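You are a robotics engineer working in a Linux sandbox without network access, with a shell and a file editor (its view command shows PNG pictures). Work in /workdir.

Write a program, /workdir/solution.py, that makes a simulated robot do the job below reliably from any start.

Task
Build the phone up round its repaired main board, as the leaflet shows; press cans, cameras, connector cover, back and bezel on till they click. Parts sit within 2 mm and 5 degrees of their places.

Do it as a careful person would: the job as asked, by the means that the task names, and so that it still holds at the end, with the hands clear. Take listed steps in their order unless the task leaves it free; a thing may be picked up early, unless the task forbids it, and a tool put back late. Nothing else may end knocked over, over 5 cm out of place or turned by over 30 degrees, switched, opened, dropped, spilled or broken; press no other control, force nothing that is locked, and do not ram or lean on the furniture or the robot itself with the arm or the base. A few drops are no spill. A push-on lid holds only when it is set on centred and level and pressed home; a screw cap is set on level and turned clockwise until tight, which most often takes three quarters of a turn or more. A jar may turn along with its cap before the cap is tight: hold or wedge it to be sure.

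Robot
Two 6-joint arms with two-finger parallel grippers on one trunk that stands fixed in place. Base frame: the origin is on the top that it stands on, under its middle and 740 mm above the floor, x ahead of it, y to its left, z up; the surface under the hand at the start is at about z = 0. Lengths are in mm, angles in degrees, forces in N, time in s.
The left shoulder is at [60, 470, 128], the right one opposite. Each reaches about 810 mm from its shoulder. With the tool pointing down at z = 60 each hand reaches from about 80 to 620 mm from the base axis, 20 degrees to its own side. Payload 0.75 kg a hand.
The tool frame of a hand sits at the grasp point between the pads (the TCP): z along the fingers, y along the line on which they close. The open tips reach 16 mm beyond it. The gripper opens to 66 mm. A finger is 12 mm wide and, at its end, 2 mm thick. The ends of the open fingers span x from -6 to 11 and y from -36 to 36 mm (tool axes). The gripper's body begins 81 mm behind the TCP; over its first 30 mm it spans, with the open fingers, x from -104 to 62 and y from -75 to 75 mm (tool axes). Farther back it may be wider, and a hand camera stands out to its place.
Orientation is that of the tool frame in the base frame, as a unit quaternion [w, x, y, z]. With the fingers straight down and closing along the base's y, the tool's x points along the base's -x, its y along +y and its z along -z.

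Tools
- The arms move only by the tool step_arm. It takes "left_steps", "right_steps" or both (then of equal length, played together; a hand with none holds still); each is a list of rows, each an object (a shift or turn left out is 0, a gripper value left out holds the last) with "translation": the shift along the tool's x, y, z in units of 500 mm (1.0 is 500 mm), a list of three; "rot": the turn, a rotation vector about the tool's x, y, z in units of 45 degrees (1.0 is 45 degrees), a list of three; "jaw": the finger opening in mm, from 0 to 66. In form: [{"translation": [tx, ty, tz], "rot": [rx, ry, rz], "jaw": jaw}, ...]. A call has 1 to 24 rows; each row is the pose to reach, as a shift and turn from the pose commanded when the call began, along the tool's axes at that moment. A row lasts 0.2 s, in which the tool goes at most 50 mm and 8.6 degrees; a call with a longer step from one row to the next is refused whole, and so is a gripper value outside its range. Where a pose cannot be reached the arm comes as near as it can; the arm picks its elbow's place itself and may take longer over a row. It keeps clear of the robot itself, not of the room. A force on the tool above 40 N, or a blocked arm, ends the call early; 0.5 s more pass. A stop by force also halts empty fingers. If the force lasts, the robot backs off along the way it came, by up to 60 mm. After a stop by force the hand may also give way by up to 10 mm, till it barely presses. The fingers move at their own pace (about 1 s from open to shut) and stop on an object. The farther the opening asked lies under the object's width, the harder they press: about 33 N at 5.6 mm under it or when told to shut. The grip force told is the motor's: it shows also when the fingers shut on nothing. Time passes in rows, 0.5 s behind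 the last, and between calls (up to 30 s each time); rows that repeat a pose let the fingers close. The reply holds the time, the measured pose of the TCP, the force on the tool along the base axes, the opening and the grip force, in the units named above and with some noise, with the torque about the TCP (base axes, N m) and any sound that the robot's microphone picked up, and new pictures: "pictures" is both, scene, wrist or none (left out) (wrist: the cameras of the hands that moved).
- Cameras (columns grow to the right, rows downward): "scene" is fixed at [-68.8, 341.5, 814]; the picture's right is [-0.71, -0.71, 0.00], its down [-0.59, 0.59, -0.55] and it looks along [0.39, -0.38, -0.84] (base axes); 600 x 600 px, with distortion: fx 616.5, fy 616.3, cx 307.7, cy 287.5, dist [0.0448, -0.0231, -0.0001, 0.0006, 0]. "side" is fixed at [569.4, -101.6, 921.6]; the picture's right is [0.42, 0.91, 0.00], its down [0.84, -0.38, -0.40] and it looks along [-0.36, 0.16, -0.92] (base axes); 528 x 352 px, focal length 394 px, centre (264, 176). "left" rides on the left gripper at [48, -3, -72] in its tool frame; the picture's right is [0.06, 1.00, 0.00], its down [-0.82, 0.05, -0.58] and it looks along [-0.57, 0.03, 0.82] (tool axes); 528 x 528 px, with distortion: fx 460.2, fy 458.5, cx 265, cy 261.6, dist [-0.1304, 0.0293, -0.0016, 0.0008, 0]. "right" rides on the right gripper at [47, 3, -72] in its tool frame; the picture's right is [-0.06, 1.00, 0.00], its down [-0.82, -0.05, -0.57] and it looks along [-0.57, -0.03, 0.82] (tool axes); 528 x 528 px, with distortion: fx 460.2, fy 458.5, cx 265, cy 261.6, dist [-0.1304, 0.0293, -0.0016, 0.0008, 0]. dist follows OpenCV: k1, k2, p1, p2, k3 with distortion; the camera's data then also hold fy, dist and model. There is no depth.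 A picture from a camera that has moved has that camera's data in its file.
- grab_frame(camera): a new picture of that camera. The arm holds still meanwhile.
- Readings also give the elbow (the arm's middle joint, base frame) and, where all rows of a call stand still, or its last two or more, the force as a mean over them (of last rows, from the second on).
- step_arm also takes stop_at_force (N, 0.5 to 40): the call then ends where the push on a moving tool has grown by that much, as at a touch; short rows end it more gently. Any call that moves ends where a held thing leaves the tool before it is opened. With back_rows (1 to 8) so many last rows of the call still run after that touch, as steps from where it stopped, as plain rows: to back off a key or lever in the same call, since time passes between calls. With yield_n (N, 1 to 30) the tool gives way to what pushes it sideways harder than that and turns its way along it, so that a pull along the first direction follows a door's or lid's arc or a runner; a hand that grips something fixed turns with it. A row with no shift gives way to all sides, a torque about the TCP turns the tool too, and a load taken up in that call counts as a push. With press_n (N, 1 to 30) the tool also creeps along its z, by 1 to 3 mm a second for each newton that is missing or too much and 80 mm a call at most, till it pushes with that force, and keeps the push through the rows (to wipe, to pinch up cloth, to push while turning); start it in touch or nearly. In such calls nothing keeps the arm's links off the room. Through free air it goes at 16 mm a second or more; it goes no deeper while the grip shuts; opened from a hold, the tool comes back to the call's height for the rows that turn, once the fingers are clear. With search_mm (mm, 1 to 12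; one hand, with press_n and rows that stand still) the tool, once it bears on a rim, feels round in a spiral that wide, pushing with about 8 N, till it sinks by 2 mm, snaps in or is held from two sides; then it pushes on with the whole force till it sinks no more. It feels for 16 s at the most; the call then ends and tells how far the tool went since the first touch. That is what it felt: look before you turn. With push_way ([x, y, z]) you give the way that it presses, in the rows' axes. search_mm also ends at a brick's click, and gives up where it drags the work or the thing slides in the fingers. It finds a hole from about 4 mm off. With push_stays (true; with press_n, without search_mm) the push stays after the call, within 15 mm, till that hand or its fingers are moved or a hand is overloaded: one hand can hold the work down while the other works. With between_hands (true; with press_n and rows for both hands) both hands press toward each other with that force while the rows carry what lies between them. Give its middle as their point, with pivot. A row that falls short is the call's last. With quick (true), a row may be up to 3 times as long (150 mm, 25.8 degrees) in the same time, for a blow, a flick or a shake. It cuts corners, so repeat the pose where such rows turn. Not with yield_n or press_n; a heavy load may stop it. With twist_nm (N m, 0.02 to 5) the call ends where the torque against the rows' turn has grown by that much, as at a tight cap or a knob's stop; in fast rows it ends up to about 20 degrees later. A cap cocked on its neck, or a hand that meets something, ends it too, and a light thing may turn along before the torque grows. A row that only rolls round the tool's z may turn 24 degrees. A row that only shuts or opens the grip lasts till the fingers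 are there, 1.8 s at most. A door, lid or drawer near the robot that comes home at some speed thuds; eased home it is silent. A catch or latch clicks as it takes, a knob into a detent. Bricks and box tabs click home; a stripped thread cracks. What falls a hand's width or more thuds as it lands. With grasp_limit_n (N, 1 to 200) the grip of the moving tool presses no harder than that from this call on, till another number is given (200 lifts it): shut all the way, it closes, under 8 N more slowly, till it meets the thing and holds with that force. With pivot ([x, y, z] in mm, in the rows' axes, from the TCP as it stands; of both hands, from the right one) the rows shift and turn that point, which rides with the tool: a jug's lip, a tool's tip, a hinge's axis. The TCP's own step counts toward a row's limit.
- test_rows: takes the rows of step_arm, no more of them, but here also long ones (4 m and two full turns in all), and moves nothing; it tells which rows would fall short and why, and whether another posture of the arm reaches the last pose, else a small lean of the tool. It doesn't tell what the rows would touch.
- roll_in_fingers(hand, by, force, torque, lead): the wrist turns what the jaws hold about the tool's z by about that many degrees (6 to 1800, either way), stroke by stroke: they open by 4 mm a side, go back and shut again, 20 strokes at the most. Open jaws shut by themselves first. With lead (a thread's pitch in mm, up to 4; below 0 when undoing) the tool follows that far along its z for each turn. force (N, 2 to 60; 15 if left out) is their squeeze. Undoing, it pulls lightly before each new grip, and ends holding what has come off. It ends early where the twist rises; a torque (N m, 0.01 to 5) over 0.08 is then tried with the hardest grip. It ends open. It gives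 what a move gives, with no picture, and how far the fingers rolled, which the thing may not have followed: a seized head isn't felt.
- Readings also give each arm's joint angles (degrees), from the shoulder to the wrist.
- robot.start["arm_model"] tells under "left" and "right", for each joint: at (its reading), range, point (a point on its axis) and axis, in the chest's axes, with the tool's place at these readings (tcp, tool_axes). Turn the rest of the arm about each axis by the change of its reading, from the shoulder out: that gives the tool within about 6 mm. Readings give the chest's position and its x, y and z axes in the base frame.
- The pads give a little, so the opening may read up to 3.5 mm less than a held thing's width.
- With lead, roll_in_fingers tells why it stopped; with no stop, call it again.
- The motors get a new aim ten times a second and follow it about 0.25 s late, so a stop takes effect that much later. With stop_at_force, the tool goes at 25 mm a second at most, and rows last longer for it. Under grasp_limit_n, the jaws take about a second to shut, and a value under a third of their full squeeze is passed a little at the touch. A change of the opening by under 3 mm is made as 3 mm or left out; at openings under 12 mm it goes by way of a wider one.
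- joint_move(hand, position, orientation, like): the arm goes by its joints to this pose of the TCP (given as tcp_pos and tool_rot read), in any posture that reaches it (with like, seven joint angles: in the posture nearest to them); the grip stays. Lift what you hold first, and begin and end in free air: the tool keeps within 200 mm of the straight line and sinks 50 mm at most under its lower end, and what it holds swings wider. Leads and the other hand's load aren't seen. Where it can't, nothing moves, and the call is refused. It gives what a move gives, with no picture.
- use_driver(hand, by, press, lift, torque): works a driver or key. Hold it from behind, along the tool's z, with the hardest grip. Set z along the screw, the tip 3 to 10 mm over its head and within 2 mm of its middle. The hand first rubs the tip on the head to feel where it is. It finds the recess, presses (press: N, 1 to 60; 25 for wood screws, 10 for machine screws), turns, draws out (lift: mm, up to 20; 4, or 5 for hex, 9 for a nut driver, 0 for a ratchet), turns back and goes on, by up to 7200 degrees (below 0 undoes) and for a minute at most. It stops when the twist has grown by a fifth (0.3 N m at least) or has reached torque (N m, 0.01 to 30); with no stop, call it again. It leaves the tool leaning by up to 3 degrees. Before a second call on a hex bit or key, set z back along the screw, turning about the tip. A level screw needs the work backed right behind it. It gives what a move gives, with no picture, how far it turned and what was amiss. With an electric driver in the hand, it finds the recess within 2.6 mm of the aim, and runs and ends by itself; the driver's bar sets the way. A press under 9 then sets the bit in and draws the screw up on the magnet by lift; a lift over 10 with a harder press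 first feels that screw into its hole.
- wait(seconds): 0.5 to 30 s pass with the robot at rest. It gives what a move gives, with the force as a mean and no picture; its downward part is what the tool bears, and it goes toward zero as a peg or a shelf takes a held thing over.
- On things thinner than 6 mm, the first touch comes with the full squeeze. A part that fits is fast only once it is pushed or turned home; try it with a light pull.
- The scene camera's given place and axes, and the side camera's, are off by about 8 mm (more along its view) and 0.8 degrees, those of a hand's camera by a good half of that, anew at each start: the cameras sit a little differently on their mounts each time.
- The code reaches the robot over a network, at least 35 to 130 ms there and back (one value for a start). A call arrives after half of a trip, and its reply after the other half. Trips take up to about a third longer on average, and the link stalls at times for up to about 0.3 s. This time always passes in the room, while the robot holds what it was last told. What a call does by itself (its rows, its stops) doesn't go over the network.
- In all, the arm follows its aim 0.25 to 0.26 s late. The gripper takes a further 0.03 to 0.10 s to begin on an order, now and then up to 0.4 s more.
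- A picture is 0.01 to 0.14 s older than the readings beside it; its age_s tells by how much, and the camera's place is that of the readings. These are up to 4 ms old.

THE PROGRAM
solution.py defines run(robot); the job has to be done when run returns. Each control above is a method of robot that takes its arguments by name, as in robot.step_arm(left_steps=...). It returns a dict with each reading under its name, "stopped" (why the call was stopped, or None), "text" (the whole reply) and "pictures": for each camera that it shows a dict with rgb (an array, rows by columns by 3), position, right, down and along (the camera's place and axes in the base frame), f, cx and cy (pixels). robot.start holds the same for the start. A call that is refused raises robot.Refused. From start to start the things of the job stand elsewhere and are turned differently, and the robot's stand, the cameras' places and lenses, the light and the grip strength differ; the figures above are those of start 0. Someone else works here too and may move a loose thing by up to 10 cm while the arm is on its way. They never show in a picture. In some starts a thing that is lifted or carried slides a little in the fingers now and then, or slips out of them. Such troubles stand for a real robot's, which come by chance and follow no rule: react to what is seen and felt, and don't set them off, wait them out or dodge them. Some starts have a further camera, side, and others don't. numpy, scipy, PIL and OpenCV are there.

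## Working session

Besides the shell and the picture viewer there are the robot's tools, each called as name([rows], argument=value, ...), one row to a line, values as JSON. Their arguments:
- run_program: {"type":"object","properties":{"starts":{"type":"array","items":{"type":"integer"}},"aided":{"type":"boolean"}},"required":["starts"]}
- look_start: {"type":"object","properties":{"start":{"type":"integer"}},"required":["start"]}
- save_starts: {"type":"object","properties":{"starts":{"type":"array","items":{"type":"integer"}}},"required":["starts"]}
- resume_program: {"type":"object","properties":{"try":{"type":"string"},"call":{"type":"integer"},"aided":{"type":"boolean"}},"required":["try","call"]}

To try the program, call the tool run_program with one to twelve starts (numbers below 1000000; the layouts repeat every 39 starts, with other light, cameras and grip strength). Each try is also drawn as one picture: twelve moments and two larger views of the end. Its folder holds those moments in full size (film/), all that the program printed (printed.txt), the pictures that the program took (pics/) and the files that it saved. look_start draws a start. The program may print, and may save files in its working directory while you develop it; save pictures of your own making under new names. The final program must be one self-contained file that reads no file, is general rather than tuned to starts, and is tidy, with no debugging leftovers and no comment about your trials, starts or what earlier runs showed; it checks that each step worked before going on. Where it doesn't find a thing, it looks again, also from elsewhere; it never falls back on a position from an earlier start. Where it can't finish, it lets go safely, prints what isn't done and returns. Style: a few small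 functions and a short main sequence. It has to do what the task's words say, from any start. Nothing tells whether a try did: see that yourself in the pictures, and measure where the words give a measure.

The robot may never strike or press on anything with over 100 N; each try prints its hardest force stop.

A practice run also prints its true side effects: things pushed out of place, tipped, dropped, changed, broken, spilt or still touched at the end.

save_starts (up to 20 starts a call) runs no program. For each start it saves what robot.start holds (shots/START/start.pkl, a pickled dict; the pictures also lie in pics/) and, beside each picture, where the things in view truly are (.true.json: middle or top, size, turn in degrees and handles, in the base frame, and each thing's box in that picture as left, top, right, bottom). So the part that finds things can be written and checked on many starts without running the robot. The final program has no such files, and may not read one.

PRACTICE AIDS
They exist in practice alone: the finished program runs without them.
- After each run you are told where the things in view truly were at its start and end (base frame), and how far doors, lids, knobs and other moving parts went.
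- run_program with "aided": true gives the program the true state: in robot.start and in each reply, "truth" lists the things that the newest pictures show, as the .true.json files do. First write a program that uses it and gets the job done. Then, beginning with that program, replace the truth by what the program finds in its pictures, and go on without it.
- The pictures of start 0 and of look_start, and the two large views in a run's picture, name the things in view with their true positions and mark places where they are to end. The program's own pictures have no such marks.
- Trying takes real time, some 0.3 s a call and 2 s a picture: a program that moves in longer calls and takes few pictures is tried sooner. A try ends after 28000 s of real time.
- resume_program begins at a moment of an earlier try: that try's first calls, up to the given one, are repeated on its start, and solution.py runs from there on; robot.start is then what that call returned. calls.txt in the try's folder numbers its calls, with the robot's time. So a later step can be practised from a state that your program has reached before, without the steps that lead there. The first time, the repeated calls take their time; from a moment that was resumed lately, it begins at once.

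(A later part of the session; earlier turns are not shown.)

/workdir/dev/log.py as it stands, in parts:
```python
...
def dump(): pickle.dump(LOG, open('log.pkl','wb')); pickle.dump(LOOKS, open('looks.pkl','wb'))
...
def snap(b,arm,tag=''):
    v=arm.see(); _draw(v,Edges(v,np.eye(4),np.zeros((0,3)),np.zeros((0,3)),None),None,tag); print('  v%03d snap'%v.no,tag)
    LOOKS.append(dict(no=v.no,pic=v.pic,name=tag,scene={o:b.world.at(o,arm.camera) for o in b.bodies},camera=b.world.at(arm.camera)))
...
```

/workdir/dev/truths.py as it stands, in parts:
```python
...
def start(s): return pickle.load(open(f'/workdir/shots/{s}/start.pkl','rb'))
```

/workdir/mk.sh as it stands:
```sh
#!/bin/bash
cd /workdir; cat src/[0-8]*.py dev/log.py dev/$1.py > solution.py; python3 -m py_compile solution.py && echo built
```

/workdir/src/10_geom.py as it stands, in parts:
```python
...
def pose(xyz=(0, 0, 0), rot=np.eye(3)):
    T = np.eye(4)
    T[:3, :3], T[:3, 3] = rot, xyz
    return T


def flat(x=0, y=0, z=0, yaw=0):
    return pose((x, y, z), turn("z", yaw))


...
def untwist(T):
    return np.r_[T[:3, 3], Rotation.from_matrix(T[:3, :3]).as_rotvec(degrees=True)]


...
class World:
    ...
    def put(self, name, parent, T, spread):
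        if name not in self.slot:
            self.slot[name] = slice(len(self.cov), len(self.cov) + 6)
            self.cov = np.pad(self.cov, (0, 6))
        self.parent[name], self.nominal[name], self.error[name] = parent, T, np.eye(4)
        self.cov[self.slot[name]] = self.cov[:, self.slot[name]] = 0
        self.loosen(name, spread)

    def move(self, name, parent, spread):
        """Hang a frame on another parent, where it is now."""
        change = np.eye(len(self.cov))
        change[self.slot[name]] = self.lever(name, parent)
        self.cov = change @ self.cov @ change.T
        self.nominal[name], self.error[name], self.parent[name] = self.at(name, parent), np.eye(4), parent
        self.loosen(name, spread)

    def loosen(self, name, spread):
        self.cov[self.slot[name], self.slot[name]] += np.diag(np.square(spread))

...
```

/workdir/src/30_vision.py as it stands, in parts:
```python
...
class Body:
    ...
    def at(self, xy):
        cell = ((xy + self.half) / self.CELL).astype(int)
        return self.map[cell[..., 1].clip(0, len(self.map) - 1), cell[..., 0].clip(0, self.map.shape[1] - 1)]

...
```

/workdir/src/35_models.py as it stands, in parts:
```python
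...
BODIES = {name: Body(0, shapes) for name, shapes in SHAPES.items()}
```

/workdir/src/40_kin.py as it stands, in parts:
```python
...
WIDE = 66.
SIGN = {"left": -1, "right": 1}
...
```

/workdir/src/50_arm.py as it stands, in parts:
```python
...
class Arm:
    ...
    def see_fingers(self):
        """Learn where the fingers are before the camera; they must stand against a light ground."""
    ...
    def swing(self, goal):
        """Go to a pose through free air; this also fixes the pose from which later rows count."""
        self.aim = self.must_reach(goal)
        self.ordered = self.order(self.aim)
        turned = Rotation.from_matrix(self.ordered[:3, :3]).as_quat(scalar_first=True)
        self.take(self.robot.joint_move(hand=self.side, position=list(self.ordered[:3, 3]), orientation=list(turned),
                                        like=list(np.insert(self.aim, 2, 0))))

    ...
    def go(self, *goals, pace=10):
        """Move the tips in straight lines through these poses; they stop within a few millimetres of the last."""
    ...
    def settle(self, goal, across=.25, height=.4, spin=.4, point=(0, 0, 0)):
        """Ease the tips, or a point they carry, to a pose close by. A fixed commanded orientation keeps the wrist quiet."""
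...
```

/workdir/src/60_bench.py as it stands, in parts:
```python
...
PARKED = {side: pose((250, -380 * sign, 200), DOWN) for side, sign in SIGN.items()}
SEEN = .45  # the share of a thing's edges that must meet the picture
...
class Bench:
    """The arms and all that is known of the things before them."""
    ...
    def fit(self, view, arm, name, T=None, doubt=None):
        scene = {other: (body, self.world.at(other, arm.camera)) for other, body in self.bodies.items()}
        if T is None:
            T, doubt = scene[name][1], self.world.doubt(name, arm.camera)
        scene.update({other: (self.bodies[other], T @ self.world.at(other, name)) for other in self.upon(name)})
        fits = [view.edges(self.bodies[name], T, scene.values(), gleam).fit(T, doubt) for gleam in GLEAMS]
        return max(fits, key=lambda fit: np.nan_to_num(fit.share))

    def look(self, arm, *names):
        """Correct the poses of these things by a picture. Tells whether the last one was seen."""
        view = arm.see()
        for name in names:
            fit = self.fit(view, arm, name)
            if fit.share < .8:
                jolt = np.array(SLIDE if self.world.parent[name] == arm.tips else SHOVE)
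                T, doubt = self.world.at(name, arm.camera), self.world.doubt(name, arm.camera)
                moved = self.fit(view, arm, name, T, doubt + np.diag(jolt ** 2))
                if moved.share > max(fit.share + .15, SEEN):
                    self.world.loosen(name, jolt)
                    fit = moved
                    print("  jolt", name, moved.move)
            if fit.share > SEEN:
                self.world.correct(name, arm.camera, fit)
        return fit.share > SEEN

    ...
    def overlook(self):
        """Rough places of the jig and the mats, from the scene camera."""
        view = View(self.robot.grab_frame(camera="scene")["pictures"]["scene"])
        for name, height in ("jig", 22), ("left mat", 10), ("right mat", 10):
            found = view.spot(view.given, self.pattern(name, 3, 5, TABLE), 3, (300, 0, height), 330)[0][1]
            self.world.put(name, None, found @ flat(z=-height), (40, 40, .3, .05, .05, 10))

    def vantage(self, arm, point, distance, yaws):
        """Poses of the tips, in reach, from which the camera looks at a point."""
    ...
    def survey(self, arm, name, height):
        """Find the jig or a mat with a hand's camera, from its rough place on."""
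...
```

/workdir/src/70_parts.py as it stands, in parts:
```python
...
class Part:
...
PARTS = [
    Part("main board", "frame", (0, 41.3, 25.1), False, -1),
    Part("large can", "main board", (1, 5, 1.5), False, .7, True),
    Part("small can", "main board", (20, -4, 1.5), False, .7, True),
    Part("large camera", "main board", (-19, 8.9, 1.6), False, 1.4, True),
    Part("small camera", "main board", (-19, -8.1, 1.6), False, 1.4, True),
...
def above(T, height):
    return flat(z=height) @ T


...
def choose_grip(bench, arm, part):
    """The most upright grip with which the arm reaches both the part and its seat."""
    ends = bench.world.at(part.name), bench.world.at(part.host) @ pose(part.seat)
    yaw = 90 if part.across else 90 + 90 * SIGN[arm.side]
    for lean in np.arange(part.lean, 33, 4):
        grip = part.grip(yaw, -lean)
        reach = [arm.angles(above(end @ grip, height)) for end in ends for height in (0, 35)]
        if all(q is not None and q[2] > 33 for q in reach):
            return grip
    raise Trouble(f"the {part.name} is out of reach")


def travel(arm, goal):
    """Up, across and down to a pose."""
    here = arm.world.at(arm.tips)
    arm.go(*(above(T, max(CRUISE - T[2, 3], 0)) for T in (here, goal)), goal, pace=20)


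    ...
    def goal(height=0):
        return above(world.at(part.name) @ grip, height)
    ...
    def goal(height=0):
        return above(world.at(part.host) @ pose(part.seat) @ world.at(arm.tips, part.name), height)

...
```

View /workdir/dev/m.png

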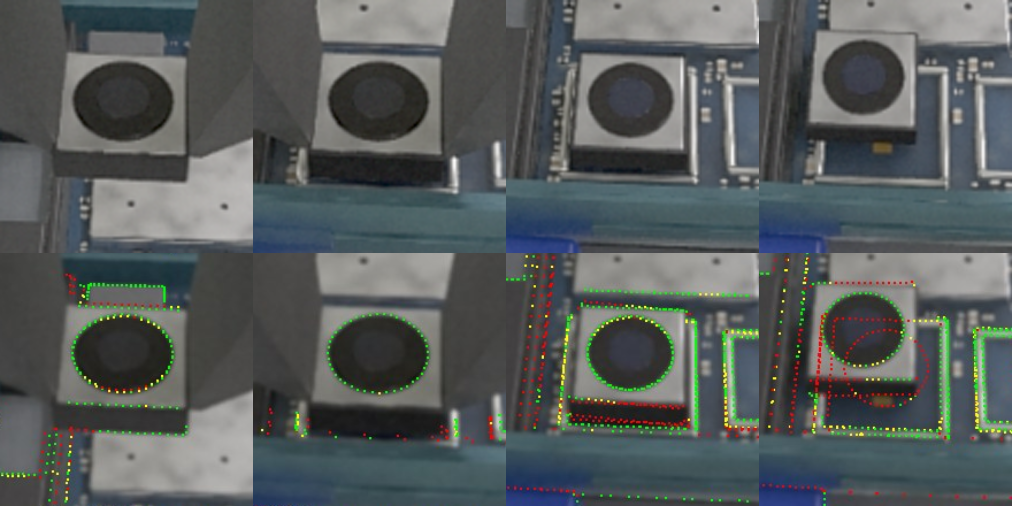

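```bash
cd /workdir
python3 - <<'E'
def sub(f,a,b):
    s=open(f).read(); assert a in s,(f,a); open(f,'w').write(s.replace(a,b,1))
B='src/60_bench.py'
sub(B,'if fit.share < .8:','if fit.share < .8 and name in BODIES and (self.world.parent[name] == arm.tips or fit.share < SEEN):')
P='src/70_parts.py'
sub(P,'np.arange(part.lean, 33, 4)','np.arange(part.lean, 45, 4)')
sub(P,'q[2] > 33','q[2] > 30')
sub(P,'for height in (0, 35)','for height in (0, 30)')
E
cat > dev/e20.py <<'E'
from dataclasses import replace
TN={'main board':'repaired main board','large can':'large shield can','small can':'small shield can','earpiece':'phone earpiece','loudspeaker':'loudspeaker box','charging board':'small charging board','battery':'flat phone battery','coil plate':'charging coil plate','SIM carrier':'sim card carrier','back':'teal phone back','bezel':'camera bezel'}
def tru(A,name):
    for t in A.reply.get('truth',[]):
        if t['name']==TN.get(name,name): return t
@quiet
def run(robot):
    b=Bench(robot); world=b.world; rng=np.random.default_rng(int(abs(robot.start['right_tcp_pos'][0]*robot.start['left_tcp_pos'][1])))
    for a in b.arms.values(): a.swing(PARKED[a.side])
    b.overlook(); EV=[]
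    for side,A in b.arms.items():
        b.survey(A,side+' mat',10)
        A.see_fingers(); A.grip(30); A.see_fingers(); A.jaw=66
        b.survey(A,'jig',22)
        for part in PARTS:
            if part.side!=side or part.lean: continue
            deep=rng.random()<.5; force=int(rng.choice([10,28])); pace=int(rng.choice([8,20]))
            p=replace(part,low=-5) if deep else part; mat=side+' mat'; ev=dict(name=part.name,deep=deep,force=force,pace=pace,legs=[],lost=None); EV.append(ev)
            try:
                grip=choose_grip(b,A,p); goal=lambda h=0: above(world.at(p.name)@grip,h)
                A.jaw=min(p.width+9,WIDE); travel(A,goal(22)); world.loosen(p.name,(1.5,1.5,0,0,0,2.5)); b.look(A,mat,p.name)
                A.go(goal(3)); A.settle(goal(),.6,.3,1.5); b.look(A,mat,p.name); A.grip(0,6,grasp_limit_n=force)
                world.loosen(p.name,(.6,.6,.05,.3,.3,1.5)); b.look(A,mat,p.name); home=world.at(A.tips); rest=world.at(p.name)
                world.move(p.name,A.tips,(.1,.1,.1,.5,.5,.3)); ev['grip']=untwist(world.at(A.tips,p.name))[:3]
                far=world.at(p.host if p.host=='frame' else 'frame')@pose(p.seat if p.host=='frame' else (0,30,27))@grip; far[2,3]=46; near=above(home,46-home[2,3])
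                for g in near,far,near,far,near:
                    A.go(g,pace=8 if not ev['legs'] else pace); b.look(A,p.name)
                    ev['legs'].append((A.reply['clock'],untwist(inv(world.at(p.name,A.tips))@inv(world.at(A.tips,p.name)).T.T if False else world.at(A.tips,p.name))[:3],A.opening,tru(A,p.name),world.at(p.name)))
                A.go(above(rest@world.at(A.tips,p.name),3)); A.settle(above(rest@world.at(A.tips,p.name),.6),.8,.6,3); A.grip(A.opening+5); world.move(p.name,mat,np.ones(6))
                A.go(above(world.at(A.tips),20))
            except Trouble as e:
                here=world.at(A.tips); ev['lost']=str(e); ev['at']=here; ev['t']=A.reply['clock']
                if world.parent[p.name]==A.tips: world.put(p.name,None,flat(0,0,-100),np.ones(6))
                try:
                    A.jaw=WIDE; A.go(above(here,25)); 
                    for g in list(b.vantage(A,np.r_[(here[:2,3]+rest[:2,3])/2,10],190,(-70*-SIGN[side],40*SIGN[side])))[:2]:
                        A.swing(g); snap(b,A,'lost '+p.name); ev['truth']=tru(A,p.name) or ev.get('truth')
                except Trouble: pass
                print('LOST',p.name,deep,force,pace,len(ev['legs']),str(e)[-14:],here[:3,3],[(ev.get('truth') or {}).get(k) for k in ('centre','tilt')])
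            pickle.dump(EV,open('ev.pkl','wb'))
        try: A.go(above(world.at(A.tips),30))
        except Trouble: pass
        A.swing(PARKED[side])
E
sed -i 's/print("  jolt", name/print("  v jolt", name/' src/60_bench.py; ./mk.sh e20
```

```text
built
```

run_program(starts=[3,14,19,31,1,2,4,5], aided=true)

```text
start 3: the program ran to its end; ended at 691 s after 385 calls; force stops 0; side effects: none; picture: runs/027_start3/film.png
truly, at the start (base frame, mm): repaired main board middle [154.0, 217.0, 16.0], turned -116.0 degrees; phone earpiece middle [225.0, 89.0, 15.0], turned -116.0 degrees; coin motor middle [119.0, 145.0, 15.0], turned -116.0 degrees; loudspeaker box middle [313.0, 144.0, 16.0], turned -116.0 degrees; small charging board middle [282.0, 81.0, 15.0], turned -116.0 degrees; flat phone battery middle [246.0, -191.0, 15.0], turned -106.0 degrees; charging coil plate middle [322.0, -214.0, 13.0], turned -106.0 degrees; sim card carrier middle [407.0, -226.0, 15.0], turned -106.0 degrees; large shield can middle [217.0, 197.0, 14.0], turned -116.0 degrees; small shield can middle [197.0, 157.0, 14.0], turned -116.0 degrees; connector cover middle [176.0, 114.0, 14.0], turned -116.0 degrees; large camera middle [266.0, 173.0, 15.0], turned -116.0 degrees; small camera middle [246.0, 132.0, 15.0], turned -116.0 degrees; teal phone back middle [267.0, -296.0, 14.0], turned -106.0 degrees; camera bezel middle [392.0, -296.0, 14.0], turned -106.0 degrees; open phone frame middle [308.0, -50.0, 27.0], turned -90.0 degrees
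truly, at the end (base frame, mm): repaired main board middle [154.0, 217.0, 16.0], turned -116.0 degrees; phone earpiece middle [225.0, 90.0, 15.0], turned -116.0 degrees; coin motor middle [118.0, 145.0, 15.0], turned -116.0 degrees; loudspeaker box middle [314.0, 144.0, 16.0], turned -116.0 degrees; small charging board middle [283.0, 81.0, 15.0], turned -116.0 degrees; flat phone battery middle [246.0, -191.0, 15.0], turned -107.0 degrees; charging coil plate middle [322.0, -213.0, 13.0], turned -106.0 degrees; sim card carrier middle [407.0, -226.0, 15.0], turned -106.0 degrees; large shield can middle [216.0, 198.0, 14.0], turned -116.0 degrees; small shield can middle [197.0, 157.0, 14.0], turned -116.0 degrees; connector cover middle [176.0, 115.0, 14.0], turned -116.0 degrees; large camera middle [252.0, 161.0, 11.0], turned -15.0 degrees; small camera middle [247.0, 133.0, 15.0], turned -116.0 degrees; teal phone back middle [268.0, -297.0, 14.0], turned -106.0 degrees; camera bezel middle [392.0, -296.0, 14.0], turned -107.0 degrees; wide parts board middle [308.0, -261.0, 7.0], turned -106.0 degrees
LOST large can False 10 8 1 ot reach there [220.4  198.83  46.31] [[216.0, 198.0, 14.0], 0]
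LOST small can True 28 8 1 ot reach there [201.38 156.3   44.18] [[197.0, 157.0, 14.0], 0]
LOST large camera True 10 20 1 ot reach there [271.7  172.01  43.09] [[252.0, 161.0, 11.0], 90]
LOST small camera False 28 8 1 ot reach there [252.02 131.05  45.45] [[247.0, 133.0, 15.0], 0]
LOST connector cover False 10 8 1 ot reach there [181.46 114.09  44.02] [[176.0, 115.0, 14.0], 0]

start 14: the program ran to its end; ended at 916 s after 468 calls; force stops 0; side effects: none; picture: runs/027_start14/film.png
truly, at the start (base frame, mm): repaired main board middle [287.0, 202.0, 16.0], turned -91.0 degrees; phone earpiece middle [405.0, 116.0, 15.0], turned -91.0 degrees; coin motor middle [285.0, 122.0, 15.0], turned -91.0 degrees; loudspeaker box middle [462.0, 202.0, 16.0], turned -91.0 degrees; small charging board middle [460.0, 132.0, 15.0], turned -91.0 degrees; flat phone battery middle [230.0, -252.0, 15.0], turned -63.0 degrees; charging coil plate middle [302.0, -216.0, 13.0], turned -63.0 degrees; sim card carrier middle [372.0, -167.0, 15.0], turned -63.0 degrees; large shield can middle [352.0, 210.0, 14.0], turned -91.0 degrees; small shield can middle [351.0, 165.0, 14.0], turned -91.0 degrees; connector cover middle [350.0, 117.0, 14.0], turned -91.0 degrees; large camera middle [407.0, 209.0, 15.0], turned -91.0 degrees; small camera middle [406.0, 164.0, 15.0], turned -91.0 degrees; teal phone back middle [317.0, -314.0, 14.0], turned -63.0 degrees; camera bezel middle [409.0, -230.0, 14.0], turned -63.0 degrees; open phone frame middle [358.0, -50.0, 27.0], turned -90.0 degrees
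truly, at the end (base frame, mm): repaired main board middle [296.0, 192.0, 16.0], turned -92.0 degrees; phone earpiece middle [409.0, 133.0, 7.0], turned 89.0 degrees; coin motor middle [297.0, 117.0, 10.0], turned -91.0 degrees; loudspeaker box middle [468.0, 202.0, 16.0], turned -91.0 degrees; small charging board middle [450.0, 138.0, 7.0], turned -81.0 degrees; flat phone battery middle [230.0, -252.0, 15.0], turned -63.0 degrees; charging coil plate middle [301.0, -216.0, 13.0], turned -64.0 degrees; sim card carrier middle [372.0, -167.0, 15.0], turned -63.0 degrees; large shield can middle [360.0, 205.0, 14.0], turned -91.0 degrees; small shield can middle [359.0, 163.0, 14.0], turned -92.0 degrees; connector cover middle [354.0, 89.0, 9.0], turned 79.0 degrees; large camera middle [413.0, 207.0, 15.0], turned -99.0 degrees; small camera middle [411.0, 162.0, 15.0], turned -91.0 degrees; teal phone back middle [348.0, -106.0, 19.0], turned -83.0 degrees; camera bezel middle [407.0, -213.0, 6.0], turned -65.0 degrees; wide parts board middle [324.0, -261.0, 7.0], turned -63.0 degrees
LOST large can False 10 20 1 ot reach there [344.01 193.09  45.39] [[352.0, 210.0, 14.0], 0]
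LOST small can True 28 8 1 ot reach there [340.35 146.6   45.26] [[352.0, 166.0, 14.0], 0]
LOST large camera True 28 20 1 ot reach there [397.18 188.36  45.48] [[407.0, 209.0, 15.0], 0]
LOST small camera False 28 20 1 ot reach there [393.4  143.45  45.38] [[405.0, 164.0, 15.0], 0]
LOST connector cover False 28 8 1 ot reach there [335.42  99.82  46.23] [[347.0, 91.0, 9.0], 90]
LOST charging board False 10 20 5  left the tool [448.06 113.74  13.94] [[450.0, 138.0, 7.0], 0]
LOST back False 28 20 2  left the tool [ 353.38 -149.68   48.45] [[348.0, -106.0, 19.0], 30]
LOST bezel False 28 8 3  left the tool [ 412.69 -206.32   46.36] [[407.0, -213.0, 6.0], 0]

start 19: the program ran to its end; ended at 680 s after 394 calls; force stops 0; side effects: none; picture: runs/027_start19/film.png
truly, at the start (base frame, mm): repaired main board middle [228.0, 138.0, 16.0], turned -93.0 degrees; phone earpiece middle [343.0, 48.0, 15.0], turned -93.0 degrees; coin motor middle [224.0, 58.0, 15.0], turned -93.0 degrees; loudspeaker box middle [403.0, 133.0, 16.0], turned -93.0 degrees; small charging board middle [399.0, 63.0, 15.0], turned -93.0 degrees; flat phone battery middle [191.0, -194.0, 15.0], turned -88.0 degrees; charging coil plate middle [271.0, -192.0, 13.0], turned -88.0 degrees; sim card carrier middle [355.0, -177.0, 15.0], turned -88.0 degrees; large shield can middle [294.0, 144.0, 14.0], turned -93.0 degrees; small shield can middle [291.0, 99.0, 14.0], turned -93.0 degrees; connector cover middle [289.0, 51.0, 14.0], turned -93.0 degrees; large camera middle [348.0, 141.0, 15.0], turned -93.0 degrees; small camera middle [346.0, 96.0, 15.0], turned -93.0 degrees; teal phone back middle [244.0, -288.0, 14.0], turned -88.0 degrees; camera bezel middle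 [363.0, -249.0, 14.0], turned -88.0 degrees; small parts board middle [311.0, 98.0, 7.0], turned -93.0 degrees
truly, at the end (base frame, mm): repaired main board middle [228.0, 138.0, 16.0], turned -93.0 degrees; phone earpiece middle [343.0, 48.0, 15.0], turned -93.0 degrees; coin motor middle [224.0, 57.0, 15.0], turned -93.0 degrees; loudspeaker box middle [403.0, 133.0, 16.0], turned -93.0 degrees; small charging board middle [398.0, 64.0, 15.0], turned -93.0 degrees; flat phone battery middle [190.0, -194.0, 15.0], turned -88.0 degrees; charging coil plate middle [271.0, -191.0, 13.0], turned -88.0 degrees; sim card carrier middle [355.0, -177.0, 15.0], turned -88.0 degrees; large shield can middle [294.0, 144.0, 14.0], turned -92.0 degrees; small shield can middle [278.0, 106.0, 6.0], turned -1.0 degrees; connector cover middle [289.0, 51.0, 14.0], turned -94.0 degrees; large camera middle [328.0, 143.0, 7.0], turned -34.0 degrees; small camera middle [345.0, 96.0, 15.0], turned -93.0 degrees; teal phone back middle [244.0, -287.0, 14.0], turned -88.0 degrees; camera bezel middle [363.0, -249.0, 14.0], turned -88.0 degrees; wide parts board middle [272.0, -242.0, 7.0], turned -88.0 degrees
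LOST large can False 28 20 1 ot reach there [291.55 147.41  43.57] [[294.0, 144.0, 14.0], 0]
LOST small can False 28 8 1 ot reach there [288.72 103.18  44.47] [[278.0, 106.0, 6.0], 0]
LOST large camera True 10 8 1 ot reach there [346.98 147.96  43.67] [[328.0, 143.0, 7.0], 0]
LOST small camera False 10 20 1 ot reach there [345.18 101.29  43.93] [[345.0, 96.0, 15.0], 0]
LOST connector cover False 10 8 1 ot reach there [290.68  55.83  43.9 ] [[289.0, 51.0, 14.0], 0]

start 31: the program ran to its end; ended at 715 s after 382 calls; force stops 0; side effects: none; picture: runs/027_start31/film.png
truly, at the start (base frame, mm): repaired main board middle [180.0, 137.0, 16.0], turned -69.0 degrees; phone earpiece middle [322.0, 102.0, 15.0], turned -69.0 degrees; coin motor middle [209.0, 62.0, 15.0], turned -69.0 degrees; loudspeaker box middle [342.0, 204.0, 16.0], turned -69.0 degrees; small charging board middle [367.0, 139.0, 15.0], turned -69.0 degrees; flat phone battery middle [225.0, -228.0, 15.0], turned -78.0 degrees; charging coil plate middle [303.0, -211.0, 13.0], turned -78.0 degrees; sim card carrier middle [383.0, -181.0, 15.0], turned -78.0 degrees; large shield can middle [237.0, 169.0, 14.0], turned -69.0 degrees; small shield can middle [253.0, 127.0, 14.0], turned -69.0 degrees; connector cover middle [270.0, 83.0, 14.0], turned -69.0 degrees; large camera middle [288.0, 189.0, 15.0], turned -69.0 degrees; small camera middle [305.0, 147.0, 15.0], turned -69.0 degrees; teal phone back middle [294.0, -310.0, 14.0], turned -78.0 degrees; camera bezel middle [404.0, -250.0, 14.0], turned -78.0 degrees; open phone frame middle [308.0, -50.0, 27.0], turned -90.0 degrees
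truly, at the end (base frame, mm): repaired main board middle [179.0, 137.0, 16.0], turned -69.0 degrees; phone earpiece middle [321.0, 102.0, 15.0], turned -69.0 degrees; coin motor middle [208.0, 62.0, 15.0], turned -69.0 degrees; loudspeaker box middle [340.0, 204.0, 16.0], turned -69.0 degrees; small charging board middle [365.0, 139.0, 15.0], turned -69.0 degrees; flat phone battery middle [225.0, -228.0, 15.0], turned -78.0 degrees; charging coil plate middle [303.0, -212.0, 13.0], turned -77.0 degrees; sim card carrier middle [383.0, -181.0, 15.0], turned -78.0 degrees; large shield can middle [237.0, 170.0, 14.0], turned -69.0 degrees; small shield can middle [252.0, 129.0, 14.0], turned -68.0 degrees; connector cover middle [269.0, 82.0, 14.0], turned -69.0 degrees; large camera middle [288.0, 189.0, 15.0], turned -69.0 degrees; small camera middle [304.0, 147.0, 15.0], turned -69.0 degrees; teal phone back middle [295.0, -311.0, 14.0], turned -78.0 degrees; camera bezel middle [404.0, -251.0, 14.0], turned -78.0 degrees; wide parts board middle [313.0, -260.0, 7.0], turned -78.0 degrees
LOST large can False 28 20 1 ot reach there [235.9  163.57  44.18] [[237.0, 170.0, 14.0], 0]
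LOST small can False 10 8 1 ot reach there [251.37 119.15  43.69] [[253.0, 129.0, 14.0], 0]
LOST large camera False 10 8 1 ot reach there [288.22 181.13  44.56] [[288.0, 189.0, 15.0], 0]
LOST small camera True 10 20 1 ot reach there [303.56 138.17  43.33] [[304.0, 147.0, 15.0], 0]
LOST connector cover True 10 20 1 ot reach there [268.6   74.98  45.45] [[270.0, 82.0, 14.0], 0]

start 1: the program ran to its end; ended at 777 s after 428 calls; force stops 2, the hardest at 41 N; side effects: none; picture: runs/027_start1/film.png
truly, at the start (base frame, mm): repaired main board middle [245.0, 223.0, 16.0], turned -103.0 degrees; phone earpiece middle [344.0, 116.0, 15.0], turned -103.0 degrees; coin motor middle [227.0, 145.0, 15.0], turned -103.0 degrees; loudspeaker box middle [416.0, 190.0, 16.0], turned -103.0 degrees; small charging board middle [401.0, 121.0, 15.0], turned -103.0 degrees; flat phone battery middle [242.0, -165.0, 15.0], turned -102.0 degrees; charging coil plate middle [320.0, -182.0, 13.0], turned -102.0 degrees; sim card carrier middle [406.0, -188.0, 15.0], turned -102.0 degrees; large shield can middle [310.0, 218.0, 14.0], turned -103.0 degrees; small shield can middle [300.0, 174.0, 14.0], turned -103.0 degrees; connector cover middle [290.0, 128.0, 14.0], turned -103.0 degrees; large camera middle [364.0, 206.0, 15.0], turned -103.0 degrees; small camera middle [354.0, 163.0, 15.0], turned -103.0 degrees; teal phone back middle [271.0, -269.0, 14.0], turned -102.0 degrees; camera bezel middle [396.0, -259.0, 14.0], turned -102.0 degrees; open phone frame middle [308.0, 0.0, 27.0], turned -90.0 degrees
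truly, at the end (base frame, mm): repaired main board middle [249.0, 215.0, 16.0], turned -102.0 degrees; phone earpiece middle [346.0, 126.0, 10.0], turned 60.0 degrees; coin motor middle [240.0, 141.0, 10.0], turned -102.0 degrees; loudspeaker box middle [418.0, 191.0, 16.0], turned -102.0 degrees; small charging board middle [391.0, 131.0, 14.0], turned -100.0 degrees; flat phone battery middle [239.0, -166.0, 15.0], turned -105.0 degrees; charging coil plate middle [324.0, -183.0, 13.0], turned -102.0 degrees; sim card carrier middle [406.0, -188.0, 15.0], turned -102.0 degrees; large shield can middle [314.0, 212.0, 14.0], turned -102.0 degrees; small shield can middle [303.0, 172.0, 14.0], turned -102.0 degrees; connector cover middle [291.0, 129.0, 14.0], turned -103.0 degrees; large camera middle [355.0, 131.0, 7.0], turned 88.0 degrees; small camera middle [346.0, 67.0, 2.0], turned -95.0 degrees; teal phone back middle [272.0, -268.0, 14.0], turned -102.0 degrees; camera bezel middle [396.0, -259.0, 14.0], turned -102.0 degrees; black spacer middle [293.0, -477.0, 10.0], turned -90.0 degrees
LOST large camera False 28 20 1  left the tool [363.89 123.12  44.69] [[353.0, 131.0, 7.0], 180]
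LOST small camera False 28 8 3  left the tool [357.98  66.14  48.89] [[346.0, 67.0, 2.0], 0]
LOST coin motor True 10 8 5 fter the stop) [241.12 150.49  13.19] [[236.0, 143.0, 10.0], 90]
LOST earpiece False 28 8 0 fter the stop) [357.13 125.46  17.93] [[344.0, 126.0, 11.0], 140]
LOST battery True 10 20 0  left the tool [ 246.15 -160.84   36.09] [[239.0, -166.0, 15.0], 0]
LOST coil plate False 10 8 0  left the tool [ 326.28 -174.81   30.18] [[324.0, -183.0, 13.0], 0]

start 2: the program ran to its end; ended at 710 s after 394 calls; force stops 0; side effects: none; picture: runs/027_start2/film.png
truly, at the start (base frame, mm): repaired main board middle [119.0, 145.0, 16.0], turned -68.0 degrees; phone earpiece middle [262.0, 113.0, 15.0], turned -68.0 degrees; coin motor middle [149.0, 71.0, 15.0], turned -68.0 degrees; loudspeaker box middle [280.0, 215.0, 16.0], turned -68.0 degrees; small charging board middle [306.0, 150.0, 15.0], turned -68.0 degrees; flat phone battery middle [258.0, -213.0, 15.0], turned -105.0 degrees; charging coil plate middle [335.0, -234.0, 13.0], turned -105.0 degrees; sim card carrier middle [420.0, -245.0, 15.0], turned -105.0 degrees; large shield can middle [176.0, 179.0, 14.0], turned -68.0 degrees; small shield can middle [193.0, 137.0, 14.0], turned -68.0 degrees; connector cover middle [211.0, 93.0, 14.0], turned -68.0 degrees; large camera middle [227.0, 199.0, 15.0], turned -68.0 degrees; small camera middle [244.0, 158.0, 15.0], turned -68.0 degrees; teal phone back middle [281.0, -318.0, 14.0], turned -105.0 degrees; camera bezel middle [406.0, -315.0, 14.0], turned -105.0 degrees; open phone frame middle [308.0, -50.0, 27.0], turned -90.0 degrees
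truly, at the end (base frame, mm): repaired main board middle [120.0, 146.0, 16.0], turned -68.0 degrees; phone earpiece middle [262.0, 113.0, 15.0], turned -68.0 degrees; coin motor middle [149.0, 72.0, 15.0], turned -68.0 degrees; loudspeaker box middle [280.0, 215.0, 16.0], turned -68.0 degrees; small charging board middle [305.0, 150.0, 15.0], turned -68.0 degrees; flat phone battery middle [258.0, -214.0, 15.0], turned -105.0 degrees; charging coil plate middle [335.0, -234.0, 13.0], turned -105.0 degrees; sim card carrier middle [420.0, -245.0, 15.0], turned -105.0 degrees; large shield can middle [176.0, 179.0, 14.0], turned -68.0 degrees; small shield can middle [193.0, 137.0, 14.0], turned -67.0 degrees; connector cover middle [210.0, 93.0, 14.0], turned -68.0 degrees; large camera middle [227.0, 199.0, 15.0], turned -68.0 degrees; small camera middle [243.0, 157.0, 15.0], turned -68.0 degrees; teal phone back middle [282.0, -318.0, 14.0], turned -105.0 degrees; camera bezel middle [406.0, -315.0, 14.0], turned -105.0 degrees; wide parts board middle [322.0, -282.0, 7.0], turned -105.0 degrees
LOST large can False 28 20 1 ot reach there [182.05 176.39  44.59] [[175.0, 179.0, 14.0], 0]
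LOST small can True 10 20 1 ot reach there [199.51 134.    44.45] [[193.0, 137.0, 14.0], 0]
LOST large camera True 28 20 1 ot reach there [235.03 198.14  45.32] [[227.0, 199.0, 15.0], 0]
LOST small camera False 28 20 1 ot reach there [251.67 156.35  44.71] [[243.0, 157.0, 15.0], 0]
LOST connector cover True 28 20 1 ot reach there [218.46  92.86  44.15] [[210.0, 93.0, 14.0], 0]

start 4: the program ran to its end; ended at 718 s after 396 calls; force stops 0; side effects: none; picture: runs/027_start4/film.png
truly, at the start (base frame, mm): repaired main board middle [163.0, 141.0, 16.0], turned -78.0 degrees; phone earpiece middle [298.0, 85.0, 15.0], turned -78.0 degrees; coin motor middle [180.0, 63.0, 15.0], turned -78.0 degrees; loudspeaker box middle [333.0, 183.0, 16.0], turned -78.0 degrees; small charging board middle [348.0, 114.0, 15.0], turned -78.0 degrees; flat phone battery middle [164.0, -175.0, 15.0], turned -87.0 degrees; charging coil plate middle [244.0, -171.0, 13.0], turned -87.0 degrees; sim card carrier middle [328.0, -155.0, 15.0], turned -87.0 degrees; large shield can middle [225.0, 164.0, 14.0], turned -78.0 degrees; small shield can middle [234.0, 120.0, 14.0], turned -78.0 degrees; connector cover middle [244.0, 73.0, 14.0], turned -78.0 degrees; large camera middle [278.0, 176.0, 15.0], turned -78.0 degrees; small camera middle [288.0, 132.0, 15.0], turned -78.0 degrees; teal phone back middle [219.0, -267.0, 14.0], turned -87.0 degrees; camera bezel middle [337.0, -227.0, 14.0], turned -87.0 degrees; open phone frame middle [308.0, -50.0, 27.0], turned -90.0 degrees
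truly, at the end (base frame, mm): repaired main board middle [164.0, 141.0, 16.0], turned -78.0 degrees; coin motor middle [181.0, 62.0, 15.0], turned -78.0 degrees; loudspeaker box middle [333.0, 182.0, 16.0], turned -78.0 degrees; small charging board middle [347.0, 114.0, 15.0], turned -78.0 degrees; flat phone battery middle [164.0, -176.0, 15.0], turned -88.0 degrees; charging coil plate middle [244.0, -172.0, 13.0], turned -87.0 degrees; sim card carrier middle [328.0, -155.0, 15.0], turned -87.0 degrees; large shield can middle [225.0, 166.0, 14.0], turned -82.0 degrees; small shield can middle [217.0, 116.0, 6.0], turned -79.0 degrees; connector cover middle [244.0, 73.0, 14.0], turned -78.0 degrees; large camera middle [278.0, 178.0, 15.0], turned -78.0 degrees; small camera middle [288.0, 132.0, 15.0], turned -68.0 degrees; teal phone back middle [220.0, -268.0, 14.0], turned -87.0 degrees; camera bezel middle [337.0, -227.0, 14.0], turned -87.0 degrees; wide parts board middle [246.0, -221.0, 7.0], turned -87.0 degrees; black spacer middle [293.0, -527.0, 10.0], turned -90.0 degrees
LOST large can True 10 8 1 ot reach there [220.37 165.72  43.19] [[225.0, 166.0, 14.0], 0]
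LOST small can False 10 8 1 ot reach there [228.97 118.74  44.38] [[217.0, 116.0, 6.0], 180]
LOST large camera False 10 8 1 ot reach there [273.43 178.55  44.86] [[278.0, 178.0, 15.0], 0]
LOST small camera False 28 20 1 ot reach there [283.73 133.17  43.23] [[288.0, 132.0, 15.0], 0]

start 5: the program ran to its end; ended at 703 s after 396 calls; force stops 0; side effects: none; picture: runs/027_start5/film.png
truly, at the start (base frame, mm): repaired main board middle [215.0, 150.0, 16.0], turned -91.0 degrees; phone earpiece middle [334.0, 66.0, 15.0], turned -91.0 degrees; coin motor middle [214.0, 70.0, 15.0], turned -91.0 degrees; loudspeaker box middle [390.0, 153.0, 16.0], turned -91.0 degrees; small charging board middle [390.0, 83.0, 15.0], turned -91.0 degrees; flat phone battery middle [167.0, -189.0, 15.0], turned -81.0 degrees; charging coil plate middle [246.0, -177.0, 13.0], turned -81.0 degrees; sim card carrier middle [328.0, -151.0, 15.0], turned -81.0 degrees; large shield can middle [280.0, 159.0, 14.0], turned -91.0 degrees; small shield can middle [280.0, 114.0, 14.0], turned -91.0 degrees; connector cover middle [279.0, 66.0, 14.0], turned -91.0 degrees; large camera middle [335.0, 159.0, 15.0], turned -91.0 degrees; small camera middle [335.0, 114.0, 15.0], turned -91.0 degrees; teal phone back middle [232.0, -275.0, 14.0], turned -81.0 degrees; camera bezel middle [345.0, -222.0, 14.0], turned -81.0 degrees; open phone frame middle [308.0, -50.0, 27.0], turned -90.0 degrees
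truly, at the end (base frame, mm): repaired main board middle [215.0, 150.0, 16.0], turned -90.0 degrees; phone earpiece middle [335.0, 66.0, 15.0], turned -90.0 degrees; coin motor middle [214.0, 70.0, 15.0], turned -115.0 degrees; loudspeaker box middle [389.0, 154.0, 16.0], turned -90.0 degrees; small charging board middle [389.0, 83.0, 15.0], turned -90.0 degrees; flat phone battery middle [194.0, -133.0, 9.0], turned -80.0 degrees; charging coil plate middle [251.0, -171.0, 13.0], turned -69.0 degrees; sim card carrier middle [328.0, -151.0, 15.0], turned -81.0 degrees; large shield can middle [280.0, 159.0, 14.0], turned -90.0 degrees; small shield can middle [302.0, 113.0, 6.0], turned -161.0 degrees; connector cover middle [279.0, 67.0, 14.0], turned -90.0 degrees; large camera middle [335.0, 159.0, 15.0], turned -90.0 degrees; small camera middle [335.0, 113.0, 15.0], turned -90.0 degrees; teal phone back middle [232.0, -275.0, 14.0], turned -81.0 degrees; camera bezel middle [344.0, -222.0, 14.0], turned -81.0 degrees; wide parts board middle [254.0, -226.0, 7.0], turned -81.0 degrees
LOST large can True 10 8 1 ot reach there [284.62 160.37  44.9 ] [[280.0, 159.0, 14.0], 0]
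LOST small can True 10 20 1 ot reach there [283.68 115.77  44.47] [[302.0, 113.0, 6.0], 180]
LOST large camera False 28 20 1 ot reach there [337.54 159.56  43.59] [[335.0, 159.0, 15.0], 0]
LOST small camera True 10 8 1 ot reach there [337.32 113.04  43.88] [[335.0, 113.0, 15.0], 0]
LOST connector cover False 10 8 1 ot reach there [282.62  67.61  44.44] [[279.0, 67.0, 14.0], 0]
LOST battery False 10 20 4  left the tool [ 167.46 -187.81   48.37] [[194.0, -133.0, 10.0], 11]
```

```bash
cd /workdir; ls; ls src dev; wc -l src/*.py
```

```text
__pycache__
dev
mk.sh
pics
runs
shots
solution.py
src
start0
dev:
Ts.pkl
an.py
ba.py
ba_finger.py
ba_frame.py
ba_mats.py
cam.py
data.py
e1.py
e10.py
e11.py
e12.py
e13.py
e14.py
e15.py
e16.py
e17.py
e18.py
e19.py
e2.py
e20.py
e3.py
e4.py
e5.py
e6.py
e7.py
e8.py
e9.py
errs.pkl
errs.py
finger.pkl
frame.pkl
frame_poses.pkl
frame_poses2.pkl
frame_poses3.pkl
head.py
kin.py
lib0.py
log.py
m.png
mat_poses.pkl
mats.pkl
mats2.pkl
mont.py
show.py
t.py
t2.py
truths.py
vision_old.py

src:
00_head.py
10_geom.py
30_vision.py
35_models.py
40_kin.py
50_arm.py
60_bench.py
70_parts.py
   15 src/00_head.py
  111 src/10_geom.py
  252 src/30_vision.py
   74 src/35_models.py
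   51 src/40_kin.py
  193 src/50_arm.py
   99 src/60_bench.py
  233 src/70_parts.py
 1028 total
```

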